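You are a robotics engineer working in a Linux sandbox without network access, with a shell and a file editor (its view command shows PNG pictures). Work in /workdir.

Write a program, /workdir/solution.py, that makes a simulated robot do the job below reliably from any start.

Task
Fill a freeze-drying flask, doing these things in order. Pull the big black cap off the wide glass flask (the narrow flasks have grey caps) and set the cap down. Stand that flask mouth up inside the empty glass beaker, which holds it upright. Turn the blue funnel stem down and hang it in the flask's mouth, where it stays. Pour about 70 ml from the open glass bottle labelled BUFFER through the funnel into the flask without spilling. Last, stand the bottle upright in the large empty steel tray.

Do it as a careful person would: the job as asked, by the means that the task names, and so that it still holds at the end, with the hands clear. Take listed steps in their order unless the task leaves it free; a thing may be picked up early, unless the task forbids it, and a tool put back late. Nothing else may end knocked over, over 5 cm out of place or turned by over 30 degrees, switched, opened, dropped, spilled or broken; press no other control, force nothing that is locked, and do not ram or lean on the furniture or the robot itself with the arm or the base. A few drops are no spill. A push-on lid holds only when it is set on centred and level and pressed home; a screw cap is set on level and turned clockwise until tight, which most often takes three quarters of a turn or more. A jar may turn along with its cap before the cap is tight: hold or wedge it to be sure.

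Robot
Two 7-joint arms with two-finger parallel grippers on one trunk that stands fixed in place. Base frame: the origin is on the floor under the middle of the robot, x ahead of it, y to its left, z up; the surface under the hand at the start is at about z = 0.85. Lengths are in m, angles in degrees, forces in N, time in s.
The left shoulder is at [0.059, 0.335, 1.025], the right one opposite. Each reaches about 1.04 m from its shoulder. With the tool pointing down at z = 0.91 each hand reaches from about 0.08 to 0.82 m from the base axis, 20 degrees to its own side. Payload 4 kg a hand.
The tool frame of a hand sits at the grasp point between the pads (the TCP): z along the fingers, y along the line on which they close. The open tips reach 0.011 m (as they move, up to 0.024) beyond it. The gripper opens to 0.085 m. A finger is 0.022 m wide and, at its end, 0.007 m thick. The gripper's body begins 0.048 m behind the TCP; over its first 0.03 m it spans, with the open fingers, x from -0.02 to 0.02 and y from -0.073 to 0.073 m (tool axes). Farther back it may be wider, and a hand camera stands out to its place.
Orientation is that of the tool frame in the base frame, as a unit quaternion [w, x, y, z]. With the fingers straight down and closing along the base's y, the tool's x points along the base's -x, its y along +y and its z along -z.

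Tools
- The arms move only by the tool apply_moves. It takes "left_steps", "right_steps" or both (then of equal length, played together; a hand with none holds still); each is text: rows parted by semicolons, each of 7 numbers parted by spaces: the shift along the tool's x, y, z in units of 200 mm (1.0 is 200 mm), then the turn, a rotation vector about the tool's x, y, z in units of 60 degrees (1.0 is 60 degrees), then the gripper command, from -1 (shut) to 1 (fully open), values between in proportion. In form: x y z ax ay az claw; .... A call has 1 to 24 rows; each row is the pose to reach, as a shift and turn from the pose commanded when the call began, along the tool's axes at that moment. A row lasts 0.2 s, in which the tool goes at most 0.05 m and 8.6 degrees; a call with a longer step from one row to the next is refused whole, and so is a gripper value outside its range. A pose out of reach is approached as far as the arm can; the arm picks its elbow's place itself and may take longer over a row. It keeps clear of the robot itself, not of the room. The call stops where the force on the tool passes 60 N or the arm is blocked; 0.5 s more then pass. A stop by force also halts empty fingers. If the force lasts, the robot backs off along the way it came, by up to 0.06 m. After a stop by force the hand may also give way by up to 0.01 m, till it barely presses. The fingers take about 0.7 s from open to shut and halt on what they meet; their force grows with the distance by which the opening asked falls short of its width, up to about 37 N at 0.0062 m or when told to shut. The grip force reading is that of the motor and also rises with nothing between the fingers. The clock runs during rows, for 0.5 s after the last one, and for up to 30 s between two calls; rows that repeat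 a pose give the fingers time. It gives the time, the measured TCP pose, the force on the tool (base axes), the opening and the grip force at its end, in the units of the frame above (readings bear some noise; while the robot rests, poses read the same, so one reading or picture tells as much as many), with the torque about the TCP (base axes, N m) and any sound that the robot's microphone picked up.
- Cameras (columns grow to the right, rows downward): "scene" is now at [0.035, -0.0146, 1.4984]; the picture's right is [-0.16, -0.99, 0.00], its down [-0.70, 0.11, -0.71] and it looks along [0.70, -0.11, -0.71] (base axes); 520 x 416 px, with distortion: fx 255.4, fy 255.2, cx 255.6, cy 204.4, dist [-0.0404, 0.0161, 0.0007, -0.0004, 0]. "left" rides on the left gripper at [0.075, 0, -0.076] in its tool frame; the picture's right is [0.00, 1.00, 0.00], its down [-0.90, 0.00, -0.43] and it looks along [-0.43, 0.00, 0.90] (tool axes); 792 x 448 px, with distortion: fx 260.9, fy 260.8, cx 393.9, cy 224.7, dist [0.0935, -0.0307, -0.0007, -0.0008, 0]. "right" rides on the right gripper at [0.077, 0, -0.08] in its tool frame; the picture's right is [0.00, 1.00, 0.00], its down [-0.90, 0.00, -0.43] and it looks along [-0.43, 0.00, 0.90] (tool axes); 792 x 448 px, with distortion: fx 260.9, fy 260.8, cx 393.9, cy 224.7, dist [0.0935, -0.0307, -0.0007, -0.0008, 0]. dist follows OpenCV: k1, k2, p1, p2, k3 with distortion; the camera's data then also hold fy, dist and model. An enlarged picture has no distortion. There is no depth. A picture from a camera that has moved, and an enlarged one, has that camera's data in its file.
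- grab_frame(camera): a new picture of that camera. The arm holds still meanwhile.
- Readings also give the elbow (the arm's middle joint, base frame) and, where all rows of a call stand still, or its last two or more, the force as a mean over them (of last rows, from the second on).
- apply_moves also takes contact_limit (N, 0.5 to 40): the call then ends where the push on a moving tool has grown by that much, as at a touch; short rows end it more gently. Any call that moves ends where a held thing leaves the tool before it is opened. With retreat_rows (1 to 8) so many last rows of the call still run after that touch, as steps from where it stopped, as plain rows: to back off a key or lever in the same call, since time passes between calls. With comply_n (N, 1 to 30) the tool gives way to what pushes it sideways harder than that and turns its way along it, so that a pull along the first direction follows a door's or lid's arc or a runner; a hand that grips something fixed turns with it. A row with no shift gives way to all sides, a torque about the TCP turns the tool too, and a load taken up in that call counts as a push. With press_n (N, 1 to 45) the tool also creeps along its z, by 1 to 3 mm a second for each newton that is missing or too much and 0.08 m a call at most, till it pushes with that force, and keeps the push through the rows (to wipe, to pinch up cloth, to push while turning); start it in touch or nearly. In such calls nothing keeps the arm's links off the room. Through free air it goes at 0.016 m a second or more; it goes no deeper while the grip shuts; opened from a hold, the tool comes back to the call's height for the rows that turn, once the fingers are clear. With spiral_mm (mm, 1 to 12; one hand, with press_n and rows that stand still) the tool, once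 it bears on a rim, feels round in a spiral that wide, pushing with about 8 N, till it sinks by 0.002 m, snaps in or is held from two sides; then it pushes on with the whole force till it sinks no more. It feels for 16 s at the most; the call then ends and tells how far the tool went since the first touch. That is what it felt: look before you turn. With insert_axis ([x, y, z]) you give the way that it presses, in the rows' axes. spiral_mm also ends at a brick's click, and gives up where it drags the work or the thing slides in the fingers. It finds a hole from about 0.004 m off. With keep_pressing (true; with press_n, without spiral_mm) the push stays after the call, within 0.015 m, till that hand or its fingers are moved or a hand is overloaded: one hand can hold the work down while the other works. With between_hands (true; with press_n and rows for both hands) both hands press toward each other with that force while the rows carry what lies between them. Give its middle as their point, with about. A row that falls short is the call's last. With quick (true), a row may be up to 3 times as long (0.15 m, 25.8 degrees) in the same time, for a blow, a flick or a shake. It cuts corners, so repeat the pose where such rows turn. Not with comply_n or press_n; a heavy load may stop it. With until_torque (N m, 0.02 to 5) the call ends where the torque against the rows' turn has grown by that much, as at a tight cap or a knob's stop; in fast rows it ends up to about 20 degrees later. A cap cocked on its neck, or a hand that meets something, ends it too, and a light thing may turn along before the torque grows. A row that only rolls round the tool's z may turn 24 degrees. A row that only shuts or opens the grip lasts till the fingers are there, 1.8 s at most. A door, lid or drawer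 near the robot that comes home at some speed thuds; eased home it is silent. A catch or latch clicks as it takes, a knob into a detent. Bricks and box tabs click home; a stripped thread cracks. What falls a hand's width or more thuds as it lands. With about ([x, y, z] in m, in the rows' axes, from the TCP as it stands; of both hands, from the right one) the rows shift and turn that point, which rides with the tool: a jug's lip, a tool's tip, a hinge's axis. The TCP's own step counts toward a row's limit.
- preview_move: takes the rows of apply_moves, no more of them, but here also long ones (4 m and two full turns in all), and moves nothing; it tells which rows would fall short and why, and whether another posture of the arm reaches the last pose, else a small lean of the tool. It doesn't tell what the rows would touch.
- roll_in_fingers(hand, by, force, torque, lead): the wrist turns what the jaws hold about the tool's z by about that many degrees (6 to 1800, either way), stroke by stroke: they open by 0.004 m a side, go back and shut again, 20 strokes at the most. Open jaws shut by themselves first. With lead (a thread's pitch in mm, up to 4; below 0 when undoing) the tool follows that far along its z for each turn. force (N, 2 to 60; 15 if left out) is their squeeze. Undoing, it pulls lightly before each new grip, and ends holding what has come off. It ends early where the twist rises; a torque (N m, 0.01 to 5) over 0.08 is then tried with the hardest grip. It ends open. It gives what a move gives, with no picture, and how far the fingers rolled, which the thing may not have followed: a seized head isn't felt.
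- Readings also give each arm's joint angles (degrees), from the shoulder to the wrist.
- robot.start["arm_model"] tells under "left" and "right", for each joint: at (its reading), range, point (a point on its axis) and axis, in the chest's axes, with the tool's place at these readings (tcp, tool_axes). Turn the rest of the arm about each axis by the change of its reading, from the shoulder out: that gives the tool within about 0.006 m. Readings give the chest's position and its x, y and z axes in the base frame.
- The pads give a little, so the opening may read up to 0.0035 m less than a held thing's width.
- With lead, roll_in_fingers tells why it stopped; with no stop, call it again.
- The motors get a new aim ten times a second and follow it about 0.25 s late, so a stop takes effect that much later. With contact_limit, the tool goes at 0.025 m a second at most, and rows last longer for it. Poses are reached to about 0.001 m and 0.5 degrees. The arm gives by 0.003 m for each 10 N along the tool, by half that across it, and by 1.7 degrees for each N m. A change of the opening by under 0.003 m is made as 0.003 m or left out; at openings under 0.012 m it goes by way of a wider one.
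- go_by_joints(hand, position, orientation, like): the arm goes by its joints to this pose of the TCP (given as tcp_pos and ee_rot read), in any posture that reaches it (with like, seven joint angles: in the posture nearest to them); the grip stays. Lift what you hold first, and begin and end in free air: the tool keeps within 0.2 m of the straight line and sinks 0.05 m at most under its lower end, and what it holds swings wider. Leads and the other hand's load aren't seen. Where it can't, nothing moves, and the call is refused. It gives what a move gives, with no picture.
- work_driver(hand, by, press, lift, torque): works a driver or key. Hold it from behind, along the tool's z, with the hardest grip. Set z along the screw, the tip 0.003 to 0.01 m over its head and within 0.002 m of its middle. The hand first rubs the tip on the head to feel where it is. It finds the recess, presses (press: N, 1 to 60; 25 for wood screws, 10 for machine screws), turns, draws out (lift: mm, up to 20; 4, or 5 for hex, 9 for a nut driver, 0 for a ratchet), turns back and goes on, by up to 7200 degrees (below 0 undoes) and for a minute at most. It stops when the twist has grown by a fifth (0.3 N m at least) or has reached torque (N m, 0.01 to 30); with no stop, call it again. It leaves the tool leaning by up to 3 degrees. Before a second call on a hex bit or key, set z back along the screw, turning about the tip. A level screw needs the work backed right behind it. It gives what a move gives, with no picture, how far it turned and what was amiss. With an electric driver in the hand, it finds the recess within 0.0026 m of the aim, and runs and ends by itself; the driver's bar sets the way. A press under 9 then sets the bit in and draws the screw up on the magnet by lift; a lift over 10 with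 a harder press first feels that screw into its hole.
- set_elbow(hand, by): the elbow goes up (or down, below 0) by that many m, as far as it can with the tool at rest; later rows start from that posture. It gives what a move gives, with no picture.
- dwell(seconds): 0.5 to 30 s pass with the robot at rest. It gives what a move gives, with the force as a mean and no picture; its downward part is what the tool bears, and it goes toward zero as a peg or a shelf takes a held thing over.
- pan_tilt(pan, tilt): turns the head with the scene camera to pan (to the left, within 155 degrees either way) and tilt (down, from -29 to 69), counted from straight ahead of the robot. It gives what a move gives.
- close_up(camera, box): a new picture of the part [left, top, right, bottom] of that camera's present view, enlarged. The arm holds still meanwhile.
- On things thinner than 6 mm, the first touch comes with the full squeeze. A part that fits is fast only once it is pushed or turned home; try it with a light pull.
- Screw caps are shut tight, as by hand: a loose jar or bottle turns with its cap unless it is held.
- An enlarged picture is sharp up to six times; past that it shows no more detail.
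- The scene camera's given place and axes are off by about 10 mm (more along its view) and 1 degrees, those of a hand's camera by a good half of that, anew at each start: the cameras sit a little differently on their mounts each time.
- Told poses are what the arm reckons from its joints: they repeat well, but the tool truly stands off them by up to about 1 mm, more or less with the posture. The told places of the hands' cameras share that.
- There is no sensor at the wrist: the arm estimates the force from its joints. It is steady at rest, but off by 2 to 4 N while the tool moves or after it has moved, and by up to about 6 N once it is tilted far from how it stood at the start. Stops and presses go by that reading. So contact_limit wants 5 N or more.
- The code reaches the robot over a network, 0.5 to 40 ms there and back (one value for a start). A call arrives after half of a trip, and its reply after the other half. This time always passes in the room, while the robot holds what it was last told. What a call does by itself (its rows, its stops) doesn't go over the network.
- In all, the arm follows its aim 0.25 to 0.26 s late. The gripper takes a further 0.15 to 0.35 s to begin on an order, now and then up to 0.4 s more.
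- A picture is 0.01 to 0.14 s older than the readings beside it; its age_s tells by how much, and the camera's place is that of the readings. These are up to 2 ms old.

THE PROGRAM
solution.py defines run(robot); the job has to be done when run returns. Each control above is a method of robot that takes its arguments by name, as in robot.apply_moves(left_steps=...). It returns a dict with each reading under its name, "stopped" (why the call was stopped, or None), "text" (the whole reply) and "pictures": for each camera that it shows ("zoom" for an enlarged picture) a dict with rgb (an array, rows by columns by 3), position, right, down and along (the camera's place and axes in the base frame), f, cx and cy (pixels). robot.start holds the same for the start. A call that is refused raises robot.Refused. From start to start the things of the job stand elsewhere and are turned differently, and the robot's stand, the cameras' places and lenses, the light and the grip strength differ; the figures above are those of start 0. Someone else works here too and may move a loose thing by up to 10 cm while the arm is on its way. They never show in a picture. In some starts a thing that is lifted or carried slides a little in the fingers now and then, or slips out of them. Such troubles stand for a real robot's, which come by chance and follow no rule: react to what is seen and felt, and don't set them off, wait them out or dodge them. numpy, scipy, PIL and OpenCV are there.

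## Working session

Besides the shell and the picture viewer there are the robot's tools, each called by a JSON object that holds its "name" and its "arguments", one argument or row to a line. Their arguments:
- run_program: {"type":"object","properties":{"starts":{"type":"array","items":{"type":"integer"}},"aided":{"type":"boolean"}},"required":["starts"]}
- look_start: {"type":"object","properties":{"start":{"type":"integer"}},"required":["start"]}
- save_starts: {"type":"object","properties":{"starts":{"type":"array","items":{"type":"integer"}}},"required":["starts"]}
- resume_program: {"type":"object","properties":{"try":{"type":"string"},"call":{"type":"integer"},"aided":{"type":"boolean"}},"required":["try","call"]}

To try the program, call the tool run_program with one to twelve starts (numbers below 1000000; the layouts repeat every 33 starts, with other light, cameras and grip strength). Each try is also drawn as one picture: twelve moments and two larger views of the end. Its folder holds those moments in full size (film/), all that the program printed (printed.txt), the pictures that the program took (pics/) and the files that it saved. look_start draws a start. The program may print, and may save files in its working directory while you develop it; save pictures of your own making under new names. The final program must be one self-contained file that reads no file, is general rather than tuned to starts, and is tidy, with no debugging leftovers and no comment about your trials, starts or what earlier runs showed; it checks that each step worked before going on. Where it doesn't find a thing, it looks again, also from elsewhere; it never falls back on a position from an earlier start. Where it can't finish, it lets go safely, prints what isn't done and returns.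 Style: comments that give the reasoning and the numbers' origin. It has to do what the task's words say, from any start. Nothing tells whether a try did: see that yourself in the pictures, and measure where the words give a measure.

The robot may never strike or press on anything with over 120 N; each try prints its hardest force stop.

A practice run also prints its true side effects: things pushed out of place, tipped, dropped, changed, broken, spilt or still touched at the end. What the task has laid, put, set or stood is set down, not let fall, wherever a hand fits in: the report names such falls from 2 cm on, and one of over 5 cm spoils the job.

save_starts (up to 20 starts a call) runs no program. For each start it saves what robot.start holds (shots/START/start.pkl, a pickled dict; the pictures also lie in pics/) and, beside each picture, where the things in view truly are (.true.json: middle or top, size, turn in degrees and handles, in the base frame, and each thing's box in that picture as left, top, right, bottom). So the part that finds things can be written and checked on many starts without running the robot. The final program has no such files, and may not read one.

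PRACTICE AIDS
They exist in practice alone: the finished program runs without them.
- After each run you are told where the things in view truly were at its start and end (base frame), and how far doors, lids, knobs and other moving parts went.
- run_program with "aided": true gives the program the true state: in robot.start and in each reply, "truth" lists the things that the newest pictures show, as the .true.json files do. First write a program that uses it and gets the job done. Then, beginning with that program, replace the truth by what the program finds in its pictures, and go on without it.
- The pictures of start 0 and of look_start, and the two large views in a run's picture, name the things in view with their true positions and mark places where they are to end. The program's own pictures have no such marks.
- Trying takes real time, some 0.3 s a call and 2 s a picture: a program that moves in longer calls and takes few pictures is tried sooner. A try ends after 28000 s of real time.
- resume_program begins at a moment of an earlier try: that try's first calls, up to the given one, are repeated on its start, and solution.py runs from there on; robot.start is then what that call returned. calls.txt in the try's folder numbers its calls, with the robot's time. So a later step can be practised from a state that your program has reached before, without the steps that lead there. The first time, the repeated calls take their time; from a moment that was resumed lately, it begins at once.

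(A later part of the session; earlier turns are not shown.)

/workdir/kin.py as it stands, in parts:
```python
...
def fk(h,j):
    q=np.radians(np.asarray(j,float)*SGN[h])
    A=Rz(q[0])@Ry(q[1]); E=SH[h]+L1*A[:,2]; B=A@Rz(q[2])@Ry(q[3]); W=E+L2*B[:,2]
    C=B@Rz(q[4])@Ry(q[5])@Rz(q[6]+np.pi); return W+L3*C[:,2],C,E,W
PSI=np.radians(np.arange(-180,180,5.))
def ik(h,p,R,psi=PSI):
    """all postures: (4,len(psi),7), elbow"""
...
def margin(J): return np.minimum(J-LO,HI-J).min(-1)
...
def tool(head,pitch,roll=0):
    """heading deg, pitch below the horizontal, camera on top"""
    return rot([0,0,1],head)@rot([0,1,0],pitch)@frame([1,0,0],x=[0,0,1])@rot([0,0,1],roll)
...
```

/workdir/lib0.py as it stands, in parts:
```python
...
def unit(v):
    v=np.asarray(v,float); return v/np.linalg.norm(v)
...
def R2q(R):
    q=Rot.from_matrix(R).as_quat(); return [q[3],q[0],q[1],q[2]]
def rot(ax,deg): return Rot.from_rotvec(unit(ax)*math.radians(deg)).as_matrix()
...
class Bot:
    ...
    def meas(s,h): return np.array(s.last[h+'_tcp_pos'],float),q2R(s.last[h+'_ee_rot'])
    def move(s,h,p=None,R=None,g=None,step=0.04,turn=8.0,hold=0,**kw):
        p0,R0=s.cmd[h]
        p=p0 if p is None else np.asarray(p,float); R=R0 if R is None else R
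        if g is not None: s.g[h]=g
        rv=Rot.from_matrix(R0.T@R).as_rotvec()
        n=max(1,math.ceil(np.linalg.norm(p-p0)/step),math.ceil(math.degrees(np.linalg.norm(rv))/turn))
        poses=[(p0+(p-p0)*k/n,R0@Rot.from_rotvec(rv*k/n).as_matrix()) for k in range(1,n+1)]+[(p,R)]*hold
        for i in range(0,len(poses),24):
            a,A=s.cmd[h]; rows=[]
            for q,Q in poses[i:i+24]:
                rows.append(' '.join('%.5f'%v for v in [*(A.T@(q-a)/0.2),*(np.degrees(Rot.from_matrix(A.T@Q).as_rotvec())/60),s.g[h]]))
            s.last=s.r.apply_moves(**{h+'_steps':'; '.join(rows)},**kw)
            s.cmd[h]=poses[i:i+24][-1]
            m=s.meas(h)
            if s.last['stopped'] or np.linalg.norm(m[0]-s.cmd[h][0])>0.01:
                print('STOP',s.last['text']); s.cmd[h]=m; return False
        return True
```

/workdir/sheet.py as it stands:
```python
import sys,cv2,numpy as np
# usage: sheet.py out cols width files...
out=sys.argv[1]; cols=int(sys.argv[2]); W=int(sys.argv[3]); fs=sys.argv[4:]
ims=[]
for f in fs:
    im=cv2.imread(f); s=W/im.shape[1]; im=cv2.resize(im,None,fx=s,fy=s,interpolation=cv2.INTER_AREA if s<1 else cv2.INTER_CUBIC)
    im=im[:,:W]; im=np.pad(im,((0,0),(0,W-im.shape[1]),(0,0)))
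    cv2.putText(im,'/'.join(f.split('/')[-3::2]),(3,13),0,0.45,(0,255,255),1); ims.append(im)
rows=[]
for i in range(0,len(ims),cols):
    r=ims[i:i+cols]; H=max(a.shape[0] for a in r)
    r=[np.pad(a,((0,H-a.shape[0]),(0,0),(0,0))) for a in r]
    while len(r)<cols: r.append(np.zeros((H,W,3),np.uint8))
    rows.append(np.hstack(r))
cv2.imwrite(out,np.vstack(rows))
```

```bash
cd /workdir; ls runs; R=$(ls -d runs/* | tail -1); cut -c1-260 $R/printed.txt; ls $R $R/pics | grep -v json | tr '\n' ' '
```

```text
003_start0
004_start0
jump [-108.   11. -111.   84.   11.   80.   -1.] [-101.0, 9.9, -100.0, 82.5, 9.1, 79.3, 2.6] 8.1 [0.4498, -0.4, 1.1997]
jump [ -6.  19. -47.  73.  27.  78. -40.] [-4.8, 20.6, -46.0, 71.8, 27.3, 78.1, -39.3] 18.9 [0.5495, 0.1497, 1.1499]
dict_keys(['stopped', 'text', 'every row is in reach', 'truth', 'pictures']) every row is in reach
dict_keys(['stopped', 'text', 'taken', 'truth', 'pictures']) taken
left [0.62 0.2  1.05] [-34.0, 23.3, -55.5, 101.7, 24.0, 26.0, -4.1] [0.6203, 0.1992, 1.0507] 20.5
left [0.74 0.07 1.08] [2.9, 43.7, -42.2, 51.9, 32.6, 63.0, -10.1] [0.7399, 0.0709, 1.0799] 23.0
left [0.72 0.12 1.1 ] [5.9, 60.7, -54.5, 4.4, 28.3, 106.0, 61.1] [0.7205, 0.1196, 1.1003] 25.9
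left [0.68 0.05 1.1 ] [32.1, 53.8, -18.6, 17.7, 40.7, 102.2, -71.2] [0.6803, 0.0511, 1.0996] 29.8
left [0.68 0.2  1.1 ] [-26.1, 45.2, -64.9, 57.8, 22.7, 72.5, 37.2] [0.6799, 0.2, 1.0998] 34.0
left [0.72 0.22 0.98] [-16.6, 79.1, -75.8, 14.2, 17.7, 104.3, 91.3] [0.7194, 0.2194, 0.9792] 36.0
left [0.6  0.25 1.15] [-41.9, 36.2, -72.7, 67.2, 16.0, 75.3, 40.0] [0.6, 0.2498, 1.1504] 38.3
left [0.42 0.16 1.12] [-57.4, -17.2, -70.3, 100.4, -11.0, 61.1, -12.5] [0.4202, 0.1603, 1.1195] 40.6
left [0.52 0.45 1.12] [-46.1, 39.3, -21.4, 55.6, -27.4, 107.4, 113.0] [0.5198, 0.4497, 1.1198] 44.1
left [0.5  0.4  0.93] [-43.9, 73.5, -28.0, 55.0, -27.7, 114.1, 132.0] [0.5004, 0.3993, 0.9305] 45.8
left [0.5  0.45 1.15] [-45.9, 13.0, -14.4, 80.7, -26.3, 80.6, 79.9] [0.4999, 0.4506, 1.1495] 48.6
right [ 0.5  -0.42  1.12] [-84.8, 13.4, -82.7, 95.0, 13.0, 58.6, 1.0] [0.4996, -0.4195, 1.12] 49.7
right [ 0.55 -0.2   1.15] [-25.7, 18.8, -64.4, 80.9, 32.7, 71.2, -39.8] [0.5503, -0.1995, 1.1499] 51.6
right [ 0.66 -0.05  1.1 ] [-4.4, 35.5, -58.3, 73.7, 50.1, 57.0, -37.5] [0.6599, -0.0499, 1.0993] 53.2
right [0.7 0.  1.1] [8.7, 60.6, -75.1, 17.7, 43.2, 94.0, 47.3] [0.7002, 0.0004, 1.0995] 55.4
right [0.5  0.05 1.12] [38.4, 38.7, -33.3, 45.8, 40.7, 99.7, -88.7] [0.4997, 0.0502, 1.12] 58.9
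right [ 0.45 -0.1   1.1 ] [-46.3, 62.8, -109.6, 99.3, 33.6, 58.8, 33.4] [0.4506, -0.1006, 1.0996] 62.7
STOP time: 64.4
left_tcp_pos: [0.5003, 0.4489, 1.1501]
left_ee_rot: [0.098, 0.892, -0.37, 0.239]
left_force: [0.5, 1.4, 0.2]
left_ft_torque: [-0.23, 0.06, -0.13]
left_finger_gap: 0.0853
left_grasp_force: 0.0
left_joint angles: [-45.9, 12.8, -14.5, 80.9, -26.4, 80.4, 80.0]
left_elbow: [0.12, 0.3999, 1.435]
right_tcp_pos: [0.4508, -0.1026, 0.9696]
right_ee_rot: [-0.461, 0.502, 0.604, 0.413]
right_force: [1.2, -0.9, 0.8]
right_ft_torque: [-0.2, 0.28, 0.15]
right_finger_gap: 0.0853
right_grasp_force: 0.1
right_joint angles: [-48.4, 101.2, -103.5, 106.3, 39.7, 51.6, 58.6]
right_elbow: [0.325, -0.648, 0.949]
right joints allow a turn about the tool's z of: [320.0, -140.0]
the right forearm leant on something, up to 45 N
chest position: [-0.0001, 0.0004, 1.0247]
chest axes: [[1.0, 0.0, 0.0002], [0.0, 1.0, -0.0002], [-0.0002, 0.0002, 1.0]]
head pan, tilt: [-9.1, 44.8]
hardest press of base, trunk or arm so far: 44 N
stops so far: 1
stopped in row 5 (right hand): the arm was blocked (forearm on something outside); the commanded pose is now the measured one
right [ 0.45 -0.1   0.94] [-48.4, 101.2, -103.5, 106.3, 39.7, 51.6, 58.6] [0.4508, -0.1026, 0.9696] 64.4
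right [ 0.45 -0.2   1.15] [-58.2, 70.4, -117.4, 94.1, 26.2, 69.0, 42.5] [0.4517, -0.1998, 1.149] 66.3
right [ 0.47 -0.58  1.15] [-83.8, 76.5, -120.2, 63.5, 32.6, 96.2, 55.3] [0.4714, -0.58, 1.1489] 69.0
right [ 0.43 -0.55  0.93] [-89.4, 110.5, -114.7, 77.0, 36.0, 94.3, 72.4] [0.4299, -0.5498, 0.9295] 70.7
45.359631299972534
runs/004_start0: calls.txt film film.png log.pkl pics printed.txt solution.py  runs/004_start0/pics: 000_left.png 000_right.png 000_scene.png 006_left.png 008_left.png 009_zoom.png 011_left.png 012_zoom.png 015_left.png 016_zoom.png 018_left.png 019_zoom.png 023_left.png 024_zoom.png 028_left.png 029_zoom.png 033_left.png 034_zoom.png 037_right.png 040_right.png 042_right.png 044_right.png 047_right.png 049_right.png 052_right.png 053_zoom.png 058_right.png 059_zoom.png 
```

```bash
cd /workdir; P=runs/004_start0/pics; python3 sheet.py tmp/a.png 2 792 $P/009_zoom.png $P/012_zoom.png $P/024_zoom.png $P/034_zoom.png $P/053_zoom.png $P/059_zoom.png
cat > tmp/dls.py <<'E'
import sys; sys.path.insert(0,'/workdir')
from kin import *
np.set_printoptions(precision=1,suppress=True,linewidth=200)
def jac(h,j):
    p,R,_,_=fk(h,j); J=np.zeros((6,7))
    for i in range(7):
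        k=np.array(j,float);k[i]+=1e-3; p2,R2,_,_=fk(h,k)
        J[:3,i]=(p2-p)/math.radians(1e-3); J[3:,i]=Rot.from_matrix(R2@R.T).as_rotvec()/math.radians(1e-3)
    return p,R,J
def track(h,j,p1,R1,n=20):
    j=np.array(j,float); p0,R0,_,_=fk(h,j); rv=Rot.from_matrix(R0.T@R1).as_rotvec()
    for k in range(1,n+1):
        pt=p0+(p1-p0)*k/n; Rt=R0@Rot.from_rotvec(rv*k/n).as_matrix()
        for it in range(4):
            p,R,J=jac(h,j); e=np.r_[pt-p,Rot.from_matrix(Rt@R.T).as_rotvec()]
            j=j+np.degrees(J.T@np.linalg.solve(J@J.T+1e-4*np.eye(6),e))
    return j
seq={'left':[[-4.8, 20.6, -46.0, 71.8, 27.3, 78.1, -39.3],[-34.0, 23.3, -55.5, 101.7, 24.0, 26.0, -4.1],[2.9, 43.7, -42.2, 51.9, 32.6, 63.0, -10.1],[5.9, 60.7, -54.5, 4.4, 28.3, 106.0, 61.1],[32.1, 53.8, -18.6, 17.7, 40.7, 102.2, -71.2],[-26.1, 45.2, -64.9, 57.8, 22.7, 72.5, 37.2],[-16.6, 79.1, -75.8, 14.2, 17.7, 104.3, 91.3],[-41.9, 36.2, -72.7, 67.2, 16.0, 75.3, 40.0],[-57.4, -17.2, -70.3, 100.4, -11.0, 61.1, -12.5],[-46.1, 39.3, -21.4, 55.6, -27.4, 107.4, 113.0],[-43.9, 73.5, -28.0, 55.0, -27.7, 114.1, 132.0],[-45.9, 13.0, -14.4, 80.7, -26.3, 80.6, 79.9]],
'right':[[-101.0, 9.9, -100.0, 82.5, 9.1, 79.3, 2.6],[-84.8, 13.4, -82.7, 95.0, 13.0, 58.6, 1.0],[-25.7, 18.8, -64.4, 80.9, 32.7, 71.2, -39.8],[-4.4, 35.5, -58.3, 73.7, 50.1, 57.0, -37.5],[8.7, 60.6, -75.1, 17.7, 43.2, 94.0, 47.3],[38.4, 38.7, -33.3, 45.8, 40.7, 99.7, -88.7],[-46.3, 62.8, -109.6, 99.3, 33.6, 58.8, 33.4],[-48.4, 101.2, -103.5, 106.3, 39.7, 51.6, 58.6],[-58.2, 70.4, -117.4, 94.1, 26.2, 69.0, 42.5],[-83.8, 76.5, -120.2, 63.5, 32.6, 96.2, 55.3],[-89.4, 110.5, -114.7, 77.0, 36.0, 94.3, 72.4]]}
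for h,s in seq.items():
    for a,b in zip(s,s[1:]):
        p,R,E,_=fk(h,b); j=track(h,a,p,R); print(h,j-b,(fk(h,j)[2]-E)*1000)
E
python3 tmp/dls.py
```

```text
left [-0.3  0.2 -0.5  0.   0.7  0.1 -0.6] [ 0.5  1.4 -0.5]
left [-0.3  0.2 -0.8  0.   0.7  0.2 -0.3] [ 0.9  1.3 -0.8]
left [-0.2 -0.  -1.8  0.3  1.6 -0.1 -0.2] [0.  1.  0.2]
left [ 0.  -0.   0.3  0.  -0.3 -0.   0. ] [-0.2 -0.2  0.1]
left [ 0.7 -1.   2.9  0.  -2.6 -0.5  1.4] [-3.  -5.4  5. ]
left [-0.   0.1 -1.3  0.   1.2  0.1 -0.2] [ 0.1  0.3 -0.9]
left [ 0.3 -0.6  1.4  0.  -1.2 -0.2  0.8] [-1.7 -3.4  2.5]
left [ 0.5  0.4 -0.   0.   0.7 -0.1 -0.7] [0.7 3.1 0.9]
left [-1.4  0.4 -3.4  0.   1.8 -0.6 -1.3] [-3.4  6.2 -1.8]
left [ 0.2 -0.1  0.6  0.  -0.4  0.1  0.3] [ 0.9 -1.2  0.7]
left [ 1.5 -0.1  2.   0.  -0.5  0.2  0.4] [ 1.4 -2.2  0.1]
right [-0.5  1.1 -1.9  0.   1.9  0.4 -1.7] [-0.2 -8.  -2. ]
right [-0.8  0.6 -1.7  0.   1.   0.5 -0.8] [ 2.7 -3.5 -1.4]
right [-0.5  0.5 -1.4  0.   1.2  0.6 -0.6] [ 2.8 -2.5 -2.2]
right [-0.   0.1 -0.9  0.   0.9  0.1 -0.1] [ 0.4 -0.2 -0.7]
right [-2.8  1.4 -8.6  0.   5.7  2.1 -2.2] [14.1 -5.8 -6.4]
right [ -3.7 -14.8  16.1   0.  -25.6  -7.3  23.2] [-57.5  31.2  89.4]
right [ 0.   0.1 -0.1  0.   0.1  0.1 -0.1] [ 0.   0.2 -0.7]
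right [ 0.2  0.3 -0.4  0.   0.5  0.2 -0.5] [ 1.5 -0.  -2.3]
right [-0.4 -0.6  1.3  0.  -1.2 -0.5  0.8] [-2.6  0.8  4.4]
right [-0.1 -0.3  0.5  0.  -0.4 -0.2  0.3] [-0.9 -0.7  1.8]
```

View /workdir/tmp/a.png

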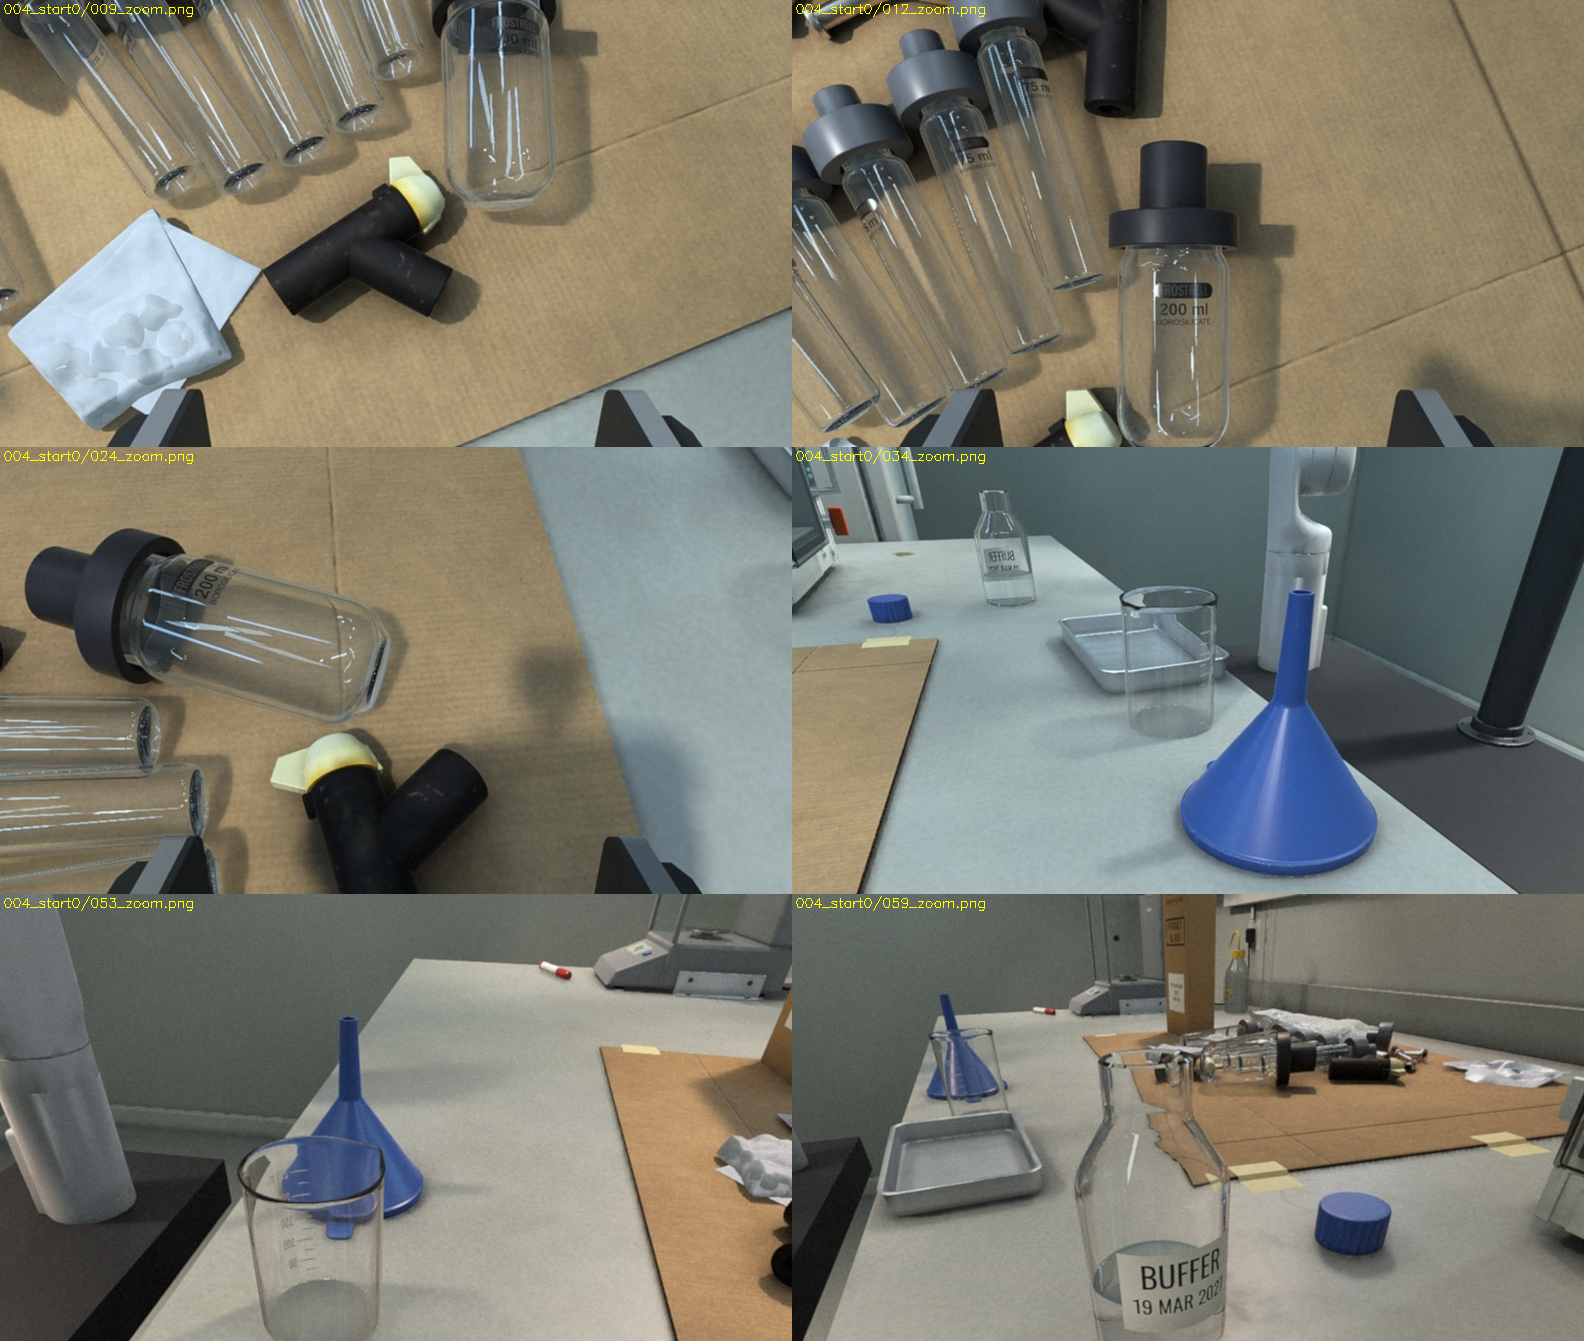

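```bash
cd /workdir
cat > vis0.py <<'E'
import numpy as np, cv2, math, json, pickle
from lib0 import *
from scipy.optimize import least_squares
class Cam:
    def __init__(s,pic,fix=None):
        s.rgb=pic['rgb']; s.p0=np.array(pic['position'],float)
        A=np.column_stack([pic['right'],pic['down'],pic['along']]).astype(float); u,_,vt=np.linalg.svd(A); s.A0=u@vt
        s.f=np.array([pic['f'],pic.get('fy',pic['f'])]); s.c=np.array([pic['cx'],pic['cy']]); s.dist=np.array(pic.get('dist',np.zeros(5)),float)
        s.set(np.zeros(6) if fix is None else fix)
    def set(s,fix):
        s.p=s.p0+s.A0@fix[:3]; s.A=s.A0@Rot.from_rotvec(fix[3:]).as_matrix(); return s
    def px(s,P):
        Q=(np.asarray(P,float)-s.p)@s.A; x=Q[...,0]/Q[...,2]; y=Q[...,1]/Q[...,2]; k1,k2,p1,p2,k3=s.dist; r=x*x+y*y; d=1+r*(k1+r*(k2+r*k3))
        return np.stack([x*d+2*p1*x*y+p2*(r+2*x*x),y*d+p1*(r+2*y*y)+2*p2*x*y],-1)*s.f+s.c
    def norm(s,uv):
        K=np.array([[s.f[0],0,s.c[0]],[0,s.f[1],s.c[1]],[0,0,1]])
        return cv2.undistortPointsIter(np.asarray(uv,float).reshape(-1,1,2),K,s.dist,None,None,(3,20,1e-9)).reshape(-1,2)
    def ray(s,uv):
        n=s.norm(uv); d=np.c_[n,np.ones(len(n))]@s.A.T; return d/np.linalg.norm(d,axis=1,keepdims=True)
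    def on(s,uv,z):
        d=s.ray(uv); return s.p+d*((z-s.p[2])/d[:,2])[:,None]
def load(run,name):
    j=json.load(open(f'{run}/pics/{name}.json')); j['rgb']=cv2.imread(f'{run}/pics/{name}.png')[...,::-1].copy(); return j
def bundle(pics,verbose=True):
    cams=[Cam(p) for p in pics]; sift=cv2.SIFT_create(2000,contrastThreshold=0.015); F=[]
    for c in cams:
        g=cv2.cvtColor(c.rgb,cv2.COLOR_RGB2GRAY); m=np.full(g.shape,255,np.uint8); m[265:]=0
        k,d=sift.detectAndCompute(g,m); F.append((np.array([a.pt for a in k])-0.25,d))
    pairs=[]
    for i in range(len(cams)):
        for j in range(i):
            ms=cv2.BFMatcher().knnMatch(F[i][1],F[j][1],k=2); ms=[a for a,b in ms if a.distance<0.75*b.distance]
            if not ms: continue
            a=cams[i].norm(F[i][0][[m.queryIdx for m in ms]]); b=cams[j].norm(F[j][0][[m.trainIdx for m in ms]])
            pairs.append([i,j,np.c_[a,np.ones(len(a))],np.c_[b,np.ones(len(b))]])
    def res(x):
        o=[]
        for c in cams: c.set(x)
        for i,j,a,b in pairs:
            da=a@cams[i].A.T; db=b@cams[j].A.T; t=unit(cams[i].p-cams[j].p)
            na=np.cross(t,da); nb=np.cross(t,db); o.append(261*(na*db).sum(1)/np.sqrt((na*na).sum(1)+(nb*nb).sum(1)))
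        return o
    x=np.zeros(6)
    for thr in(15,5,2,1.2):
        for pr,r in zip(pairs,res(x)): k=abs(r)<thr; pr[2]=pr[2][k]; pr[3]=pr[3][k]
        sol=least_squares(lambda x:np.r_[np.concatenate(res(x)),x[:3]/0.01,x[3:]/0.02],x,loss='cauchy',f_scale=thr/4,x_scale=[1,1,1,3,3,3]); x=sol.x
    if verbose: print([(i,j,len(a),round(float(np.median(r)),2)) for (i,j,a,b),r in zip(pairs,res(x)) if len(a)>8],np.std(sol.fun),np.sqrt(np.diag(np.linalg.inv(sol.jac.T@sol.jac)))*400)
    return x
E
python3 - <<'E'
from vis0 import *
np.set_printoptions(precision=2,suppress=True,linewidth=200)
log=pickle.load(open('runs/004_start0/log.pkl','rb'))
fx={}
for h in('left','right'):
    L=[l for l in log if l['h']==h and l['tag']=='cal']
    for l in L[:4]: print(1000*l['pose'][1].T@(l['pic']['position']-l['pose'][0]), l['pic']['age_s'])
    x=bundle([l['pic'] for l in L]); print(h,x[:3]*1000,np.degrees(x[3:])); fx[h]=x
pickle.dump(fx,open('tmp/fix0.pkl','wb'))
print([ (t['name']) for t in log[0]['truth']] if isinstance(log[0]['truth'],list) else log[0]['truth'])
E
```

```text
[ 75.62   0.25 -75.98] 0.106
[ 75.66  -0.24 -75.79] 0.107
[ 76.1    0.22 -76.  ] 0.089
[ 75.5   -0.23 -76.12] 0.103
[(1, 0, 100, 0.11), (2, 0, 27, -0.06), (2, 1, 31, 0.2), (3, 0, 30, -0.16), (3, 1, 21, 0.2), (3, 2, 114, -0.18), (4, 0, 42, -0.13), (4, 1, 24, 0.11), (4, 2, 84, -0.14), (4, 3, 158, -0.04), (5, 1, 10, -0.14), (6, 0, 44, 0.87), (6, 1, 23, 0.27), (6, 2, 13, 0.99), (6, 3, 17, 0.88)] 0.5043830589760561 [0.21 0.27 0.5  0.72 0.4  0.59]
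left [ -2.41  -0.8  -20.67] [ 0.08 -0.02  0.06]
[ 76.63  -0.38 -78.48] 0.112
[ 76.59  -0.4  -78.3 ] 0.098
[ 76.29  -0.6  -78.36] 0.099
[ 76.94  -0.08 -78.12] 0.093
[(1, 0, 33, 0.14), (2, 0, 14, 0.22), (2, 1, 37, -0.31), (3, 0, 9, -0.02), (3, 1, 18, -0.03), (3, 2, 117, 0.08), (4, 0, 21, -0.07), (4, 1, 45, 0.02), (4, 2, 32, -0.68), (4, 3, 18, 0.02), (5, 1, 11, 0.22), (5, 2, 12, -0.13), (5, 3, 11, 0.45), (5, 4, 29, 0.07), (6, 5, 10, -0.32)] 0.5482032661039146 [0.4  0.69 1.1  1.65 0.7  0.5 ]
right [ 7.21 -2.47 -3.59] [-0.14  0.35  0.8 ]
['wide glass flask', 'lab beaker', 'funnel', 'lab bottle', 'steel instrument tray', 'long-port rubber valve', 'valve knob', 'white tabbed stopper', 'white tabbed stopper', 'freeze dryer door', 'white tabbed stopper', 'white tabbed stopper', 'white tabbed stopper', 'white tabbed stopper', 'small zip bag', 'cap']
```

```bash
cd /workdir; cat >> vis0.py <<'E'
def basis(a):
    a=unit(a); u=unit(np.cross(a,[0.3,0.9,0.1] if abs(a[1])<0.8 else [1,0,0.1])); return u,np.cross(a,u)
def rz_view(cam,o,a,rr=(-.06,.06),zz=(-.01,.15),res=0.00025):
    """picture resampled on the plane through the axis that faces the camera"""
    a=unit(a); u=unit(np.cross(a,cam.p-o))
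    r,z=np.meshgrid(np.arange(*rr,res),np.arange(zz[1],zz[0],-res))
    uv=cam.px(o+r[...,None]*u+z[...,None]*a).astype(np.float32)
    im=cv2.remap(cam.rgb[...,::-1],uv[...,0],uv[...,1],cv2.INTER_CUBIC)
    im=np.ascontiguousarray(im)
    for v in np.arange(math.ceil(zz[0]*100),zz[1]*100):
        y=int(round((zz[1]-v/100)/res)); cv2.line(im,(0,y),(8,y),(0,255,255),1); cv2.putText(im,str(int(v*10)),(9,y+4),0,0.35,(0,255,255),1)
        for w in np.arange(math.ceil(rr[0]*100),rr[1]*100): cv2.circle(im,(int(round((w/100-rr[0])/res)),y),1 if w else 2,(0,0,255),-1)
    return im
def draw_sor(im,cam,o,a,prof,col=(0,255,0),scale=1):
    a=unit(a); u,v=basis(a); t=np.linspace(0,2*np.pi,40)
    for r,z in prof:
        for q in cam.px(o+z*a+r*(np.cos(t)[:,None]*u+np.sin(t)[:,None]*v)): cv2.circle(im,tuple(((q+.5)*scale*16-8).round().astype(int)),8,col,-1,cv2.LINE_AA,4)
E
python3 - <<'E'
from vis0 import *
fx=pickle.load(open('tmp/fix0.pkl','rb')); R='runs/004_start0'
t=math.radians(87); a=np.array([math.sin(t)*math.cos(math.radians(-26)),math.sin(t)*math.sin(math.radians(-26)),math.cos(t)])
o=np.array([.76,.07,.885])-a*0.0595
up=np.array([0,0,1.])
kw=dict(zz=(-.01,.16))
ims=[rz_view(Cam(load(R,'012_zoom'),fx['left']),o,a,(-.05,.05),**kw),rz_view(Cam(load(R,'024_zoom'),fx['left']),o,a,(-.05,.05),**kw),
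rz_view(Cam(load(R,'034_zoom'),fx['left']),np.array([.383,.218,.85]),up,(-.065,.065),**kw),
rz_view(Cam(load(R,'059_zoom'),fx['right']),np.array([.474,-.416,.85]),up,(-.045,.045),**kw)]
cv2.imwrite('tmp/a.png',np.hstack(ims))
E
```

```text
(no output)
```

View /workdir/tmp/a.png

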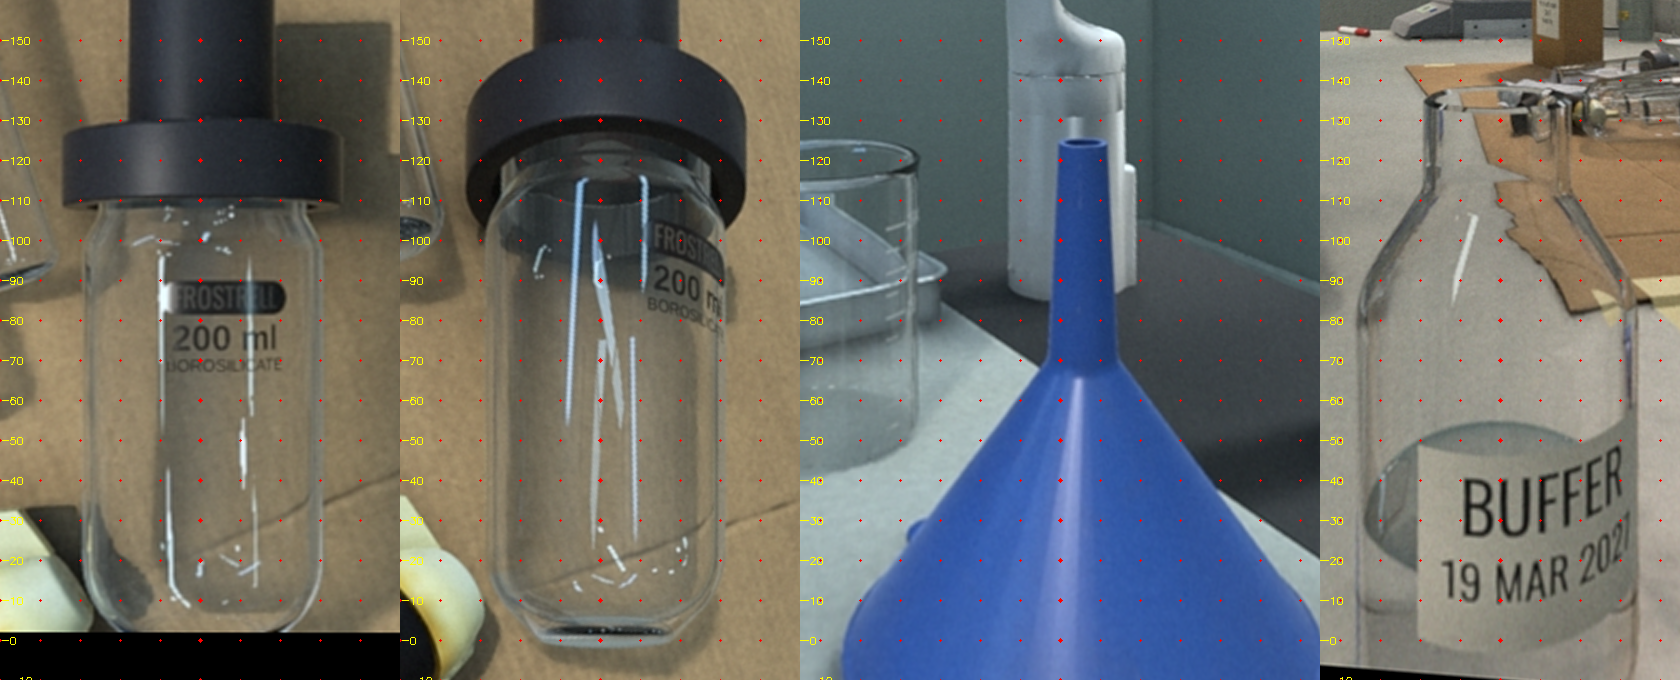

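```bash
cd /workdir
cat > mk.sh <<'E'
cat lib0.py > solution.py; sed '/^if __name__/,$d; /^from lib0/d' kin.py >> solution.py; cat expbase.py $1 >> solution.py
E
cat > expbase.py <<'E'
import pickle,time
UP=np.array([0,0,1.])
class X(Bot):
    def __init__(s,robot):
        super().__init__(robot); s.log=[]
    def snap(s,h,tag='',box=None,show=()):
        r=s.r.grab_frame(camera=h) if box is None else s.r.close_up(camera=h,box=box)
        pic=r['pictures'][h if box is None else 'zoom']
        s.log.append(dict(h=h,tag=tag,pic=pic,pose={k:s.meas(k) for k in('left','right')},truth=r.get('truth')))
        for t in r.get('truth') or []:
            if any(k in t['name'] for k in show): print('   T',tag,{k:v for k,v in t.items() if k!='box'})
        return r
    def jump(s,h,p,R,br=0,psi=15):
        J,E=ik(h,np.array(p,float),R); m=margin(J[br]); k=np.argmax(np.minimum(m,25)-0.3*abs(np.degrees(PSI)-psi))
        s.last=s.r.go_by_joints(hand=h,position=list(map(float,p)),orientation=list(map(float,R2q(R))),like=list(map(float,J[br,k])))
        s.cmd[h]=(np.array(p,float),R); s.say(h,'jump')
    def say(s,h,tag=''):
        L=s.last; print(tag,h,L['time'],L[h+'_tcp_pos'],np.round(L[h+'_joint angles']).astype(int),'F',L[h+'_force'],'gap',L[h+'_finger_gap'],L[h+'_grasp_force'],'el',L[h+'_elbow'][2],{k:v for k,v in L.items() if 'sound' in k or 'hear' in k})
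    def go(s,h,p=None,R=None,tag='',**kw):
        ok=s.move(h,p,R,**kw); s.say(h,tag); return ok
    def grip(s,h,gap,tag='grip'):
        s.move(h,g=-1 if gap<=0 else gap/0.085*2-1,hold=2); s.say(h,tag)
    def save(s): pickle.dump(s.log,open('log.pkl','wb'))
E
sed -i "s/print('STOP',s.last\['text'\])/print('STOP',s.last['stopped'],[l for l in s.last['text'].split(chr(10)) if not l.startswith(('left_','right_','chest','head','time'))])/" lib0.py
cat > exp3.py <<'E'
def run(robot):
    b=X(robot); S=('flask','cap','lid')
    try:
        t=math.radians(87); a=rot(UP,-26)@np.array([math.sin(t),0,math.cos(t)]); o=np.array([.76,.07,.885])-a*0.0595
        R=tool(-26,65); p=o+a*0.06-R[:,2]*0.003
        b.jump('right',[0.48,-0.25,1.2],tool(90,10))
        b.jump('left',p-R[:,2]*0.25,R)
        b.snap('left','far',show=S)
        b.go('left',p-R[:,2]*0.07,g=0.8); b.snap('left','near',show=S)
        b.go('left',p,step=0.02); b.snap('left','at'); b.grip('left',0)
        b.go('left',p+UP*0.05,step=0.02); b.snap('left','lift',show=S)
        loc_o=R.T@(o-p); loc_a=R.T@a
        b.go('left',p+[-0.08,0,0.2])
        R=tool(-90,18); p=np.array([0.48,0.05,1.13]); b.go('left',p,R)
        a=R@loc_a; o=p+R@loc_o; print('axis',a,o)
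        Rr=tool(90,math.degrees(math.asin(a[2]))-40); pr=o+a*0.155
        b.go('right',pr-Rr[:,2]*0.08,Rr); b.snap('right','cap',show=S); b.snap('left','cap'); b.snap('scene','cap',[170,40,370,200])
        b.go('right',pr,step=0.02); b.grip('right',0); b.say('left'); b.snap('right','gripped')
        for k in range(1,7):
            b.go('right',pr+a*0.005*k,tag='pull'); b.say('left')
        b.go('right',pr+a*0.06); b.snap('right','off',show=S); b.snap('left','off');  b.snap('scene','cap',[170,40,370,200])
        b.go('right',[0.55,-0.2,1.2],tool(45,30)); b.last=robot.set_elbow(hand='right',by=0.3); b.say('right','elbow')
        Rc=tool(20,50); pc=np.array([0.68,-0.1,0.854+0.045])
        b.go('right',pc+UP*0.1,Rc); b.go('right',pc+UP*0.015); b.snap('right','capdown',show=S); b.go('right',pc-UP*0.01,contact_limit=6,step=0.01,tag='touch')
        b.grip('right',0.085); b.snap('right','capdown',show=S); b.go('right',pc+UP*0.1); b.snap('right','capdown',show=S)
        b.go('right',[0.55,-0.2,1.2],tool(45,30))
        pr=o+a*0.124-Rr[:,2]*0.0-unit(Rr[:,2]-a*(a@Rr[:,2]))*0.004
        b.go('right',pr+a*0.08,Rr); b.snap('right','mouth',show=S); b.snap('left','mouth'); b.snap('scene','mouth',[200,40,330,160])
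        b.go('right',pr,step=0.02); b.snap('right','mouth'); b.grip('right',0); b.snap('right','mouth'); b.snap('left','mouth')
        b.grip('left',0.085); b.go('left',p-R[:,2]*0.1); b.snap('left','given',show=S); b.snap('right','given')
        lo=Rr.T@(o-pr)
        b.go('left',[0.45,0.32,1.2],tool(-60,40))
        Rb=tool(60,50); pb=np.array([0.397,0.073,0.853])-Rb@lo
        b.go('right',pb+UP*0.125,Rb); b.snap('right','over',show=S); b.snap('left','over'); b.snap('scene','over',[130,160,280,300])
        b.go('right',pb+UP*0.012,step=0.015); b.snap('right','in'); b.go('right',pb-UP*0.01,contact_limit=6,step=0.01,tag='touch')
        b.grip('right',0.085); b.go('right',pb+UP*0.08); b.snap('right','stood',show=S+('beaker',)); b.snap('scene','over',[130,200,280,310])
    finally: b.save()
E
sh mk.sh exp3.py
cat > last.sh <<'E'
R=$(ls -d runs/* | tail -1); echo $R; cut -c1-${1:-250} $R/printed.txt; ls $R/pics | grep -v json | tr '\n' ' '
E
```

```text
(no output)
```

{"name": "run_program", "arguments": {
  "starts": [0],
  "aided": true
}}

```text
start 0: the program ran to its end; ended at 65 s after 65 calls; force stops 0; side effects: none; picture: runs/005_start0/film.png
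truly, at the start (base frame, m): wide glass flask middle [0.76, 0.07, 0.885], turned -116.0 degrees; lab beaker middle [0.397, 0.073, 0.897], turned -139.0 degrees; funnel middle [0.383, 0.218, 0.912], turned -85.0 degrees; lab bottle middle [0.474, -0.416, 0.918], turned 4.0 degrees; steel instrument tray top [0.374, -0.105, 0.851], turned 92.0 degrees; steel instrument tray middle [0.374, -0.105, 0.861], turned 92.0 degrees; cap middle [0.63, -0.37, 0.863], turned -90.0 degrees
truly, at the end (base frame, m): wide glass flask middle [0.395, 0.07, 0.914], turned 141.0 degrees; lab beaker middle [0.397, 0.072, 0.897], turned -138.0 degrees; funnel middle [0.383, 0.218, 0.912], turned -85.0 degrees; lab bottle middle [0.474, -0.416, 0.918], turned 4.0 degrees; steel instrument tray top [0.374, -0.105, 0.851], turned 92.0 degrees; steel instrument tray middle [0.374, -0.105, 0.861], turned 92.0 degrees; black flask cap middle [0.679, -0.1, 0.881], turned 96.0 degrees; long-port rubber valve middle [0.713, 0.174, 0.869], turned -170.0 degrees; valve knob middle [0.734, 0.132, 0.869], turned to -0.0 degrees (shut 0.0, open 180.0); white tabbed stopper middle [0.706, 0.327, 0.863], turned 53.0 degrees; white tabbed stopper middle [0.713, 0.302, 0.862], turned -10.0 degrees; white tabbed stopper middle [0.718, 0.281, 0.865], turned 115.0 degrees; white tabbed stopper middle [0.726, 0.32, 0.863], turned -11.0 degrees; white tabbed stopper middle [0.734, 0.304, 0.863], turned -8.0 degrees; white tabbed stopper middle [0.734, 0.337, 0.863], turned 75.0 degrees; white tabbed stopper middle [0.738, 0.285, 0.863], turned 72.0 degrees
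truly, parts that move: freeze dryer door turns from 0 (shut) to 115 (open) degrees: 0 at the start, 0 to 0 on the way, 0 at the end; valve knob turns from 0 (shut) to 180 (open) degrees: -0 at the start, -0 to -0 on the way, -0 at the end; valve knob turns from 0 (shut) to 180 (open) degrees: -0 at the start, -0 to -0 on the way, -0 at the end; valve knob turns from 0 (shut) to 180 (open) degrees: 0 at the start, 0 to 0 on the way, 0 at the end
23  28 -38 101 -73  66 121] F [0.0, -5.3, 3.5] gap 0.0508 36.0 el 1.397 {}
grip left 52.9 [0.48, 0.0497, 1.1298] [-47  58 -90 101 -10  38  76] F [-1.9, 1.2, -0.9] gap 0.0853 0.1 el 1.2521 {}
 left 54.1 [0.4802, 0.1455, 1.1606] [-58  58 -94  96  -9  54  76] F [-1.0, 2.2, -2.0] gap 0.0853 0.0 el 1.25 {}
   T given {'name': 'wide glass flask', 'centre': [0.481, 0.049, 1.127], 'size': [0.059, 0.059, 0.119], 'yaw': 173.0, 'tilt': 39, 'foot_top_z': [1.059, 1.194]}
   T given {'name': 'black flask cap', 'centre': [0.679, -0.1, 0.881], 'size': [0.069, 0.069, 0.054], 'yaw': 96.0, 'tilt': 0, 'foot_top_z': [0.854, 0.908]}
 left 55.7 [0.4501, 0.3201, 1.1997] [ -96   36 -103   94   -7   66   61] F [-1.9, -0.8, -1.7] gap 0.0853 0.1 el 1.3689 {}
 right 58.3 [0.3964, 0.0693, 1.1029] [ 24   5 -22 104 -15  33  26] F [0.5, -0.8, 0.7] gap 0.0508 35.4 el 1.4438 {}
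   T over {'name': 'wide glass flask', 'centre': [0.397, 0.071, 1.035], 'size': [0.059, 0.059, 0.119], 'yaw': 141.0, 'tilt': 3, 'foot_top_z': [0.974, 1.096]}
   T over {'name': 'black flask cap', 'centre': [0.679, -0.1, 0.881], 'size': [0.069, 0.069, 0.054], 'yaw': 96.0, 'tilt': 0, 'foot_top_z': [0.854, 0.908]}
 right 60.6 [0.3953, 0.0691, 0.99] [ 22  15 -26 118 -20  11  33] F [0.7, -1.3, 0.1] gap 0.0508 35.6 el 1.4331 {}
STOP stopped in row 3 (right hand): the force on the tool changed by as much as was asked; the commanded pose now lies on the row's line, as far along as the tool got ["right joints allow a turn about the tool's z of: [250.0, -230.0]", "stopped in row 3 (right hand): the force on the tool changed by as much as was asked; the commanded pose now lies on the row's line, as far along as the tool got"]
touch right 62.0 [0.3962, 0.0691, 0.9821] [ 21  16 -28 119 -20   8  34] F [-0.4, 0.4, 1.3] gap 0.0508 35.6 el 1.4299 {}
grip right 63.5 [0.3953, 0.0688, 0.9822] [ 22  16 -26 119 -20   9  33] F [-0.3, -0.3, 0.2] gap 0.085 0.0 el 1.431 {}
 right 64.6 [0.3937, 0.0697, 1.0578] [ 24   8 -22 110 -16  24  28] F [-0.2, 0.1, 0.0] gap 0.085 0.2 el 1.4421 {}
   T stood {'name': 'wide glass flask', 'centre': [0.395, 0.07, 0.914], 'size': [0.059, 0.059, 0.119], 'yaw': 141.0, 'tilt': 0, 'foot_top_z': [0.854, 0.973]}
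   T stood {'name': 'lab beaker', 'centre': [0.397, 0.072, 0.897], 'size': [0.075, 0.071, 0.095], 'yaw': -138.0, 'tilt': 0, 'foot_top_z': [0.85, 0.945]}
   T stood {'name': 'black flask cap', 'centre': [0.679, -0.1, 0.881], 'size': [0.069, 0.069, 0.054], 'yaw': 96.0, 'tilt': 0, 'foot_top_z': [0.854, 0.908]}
```

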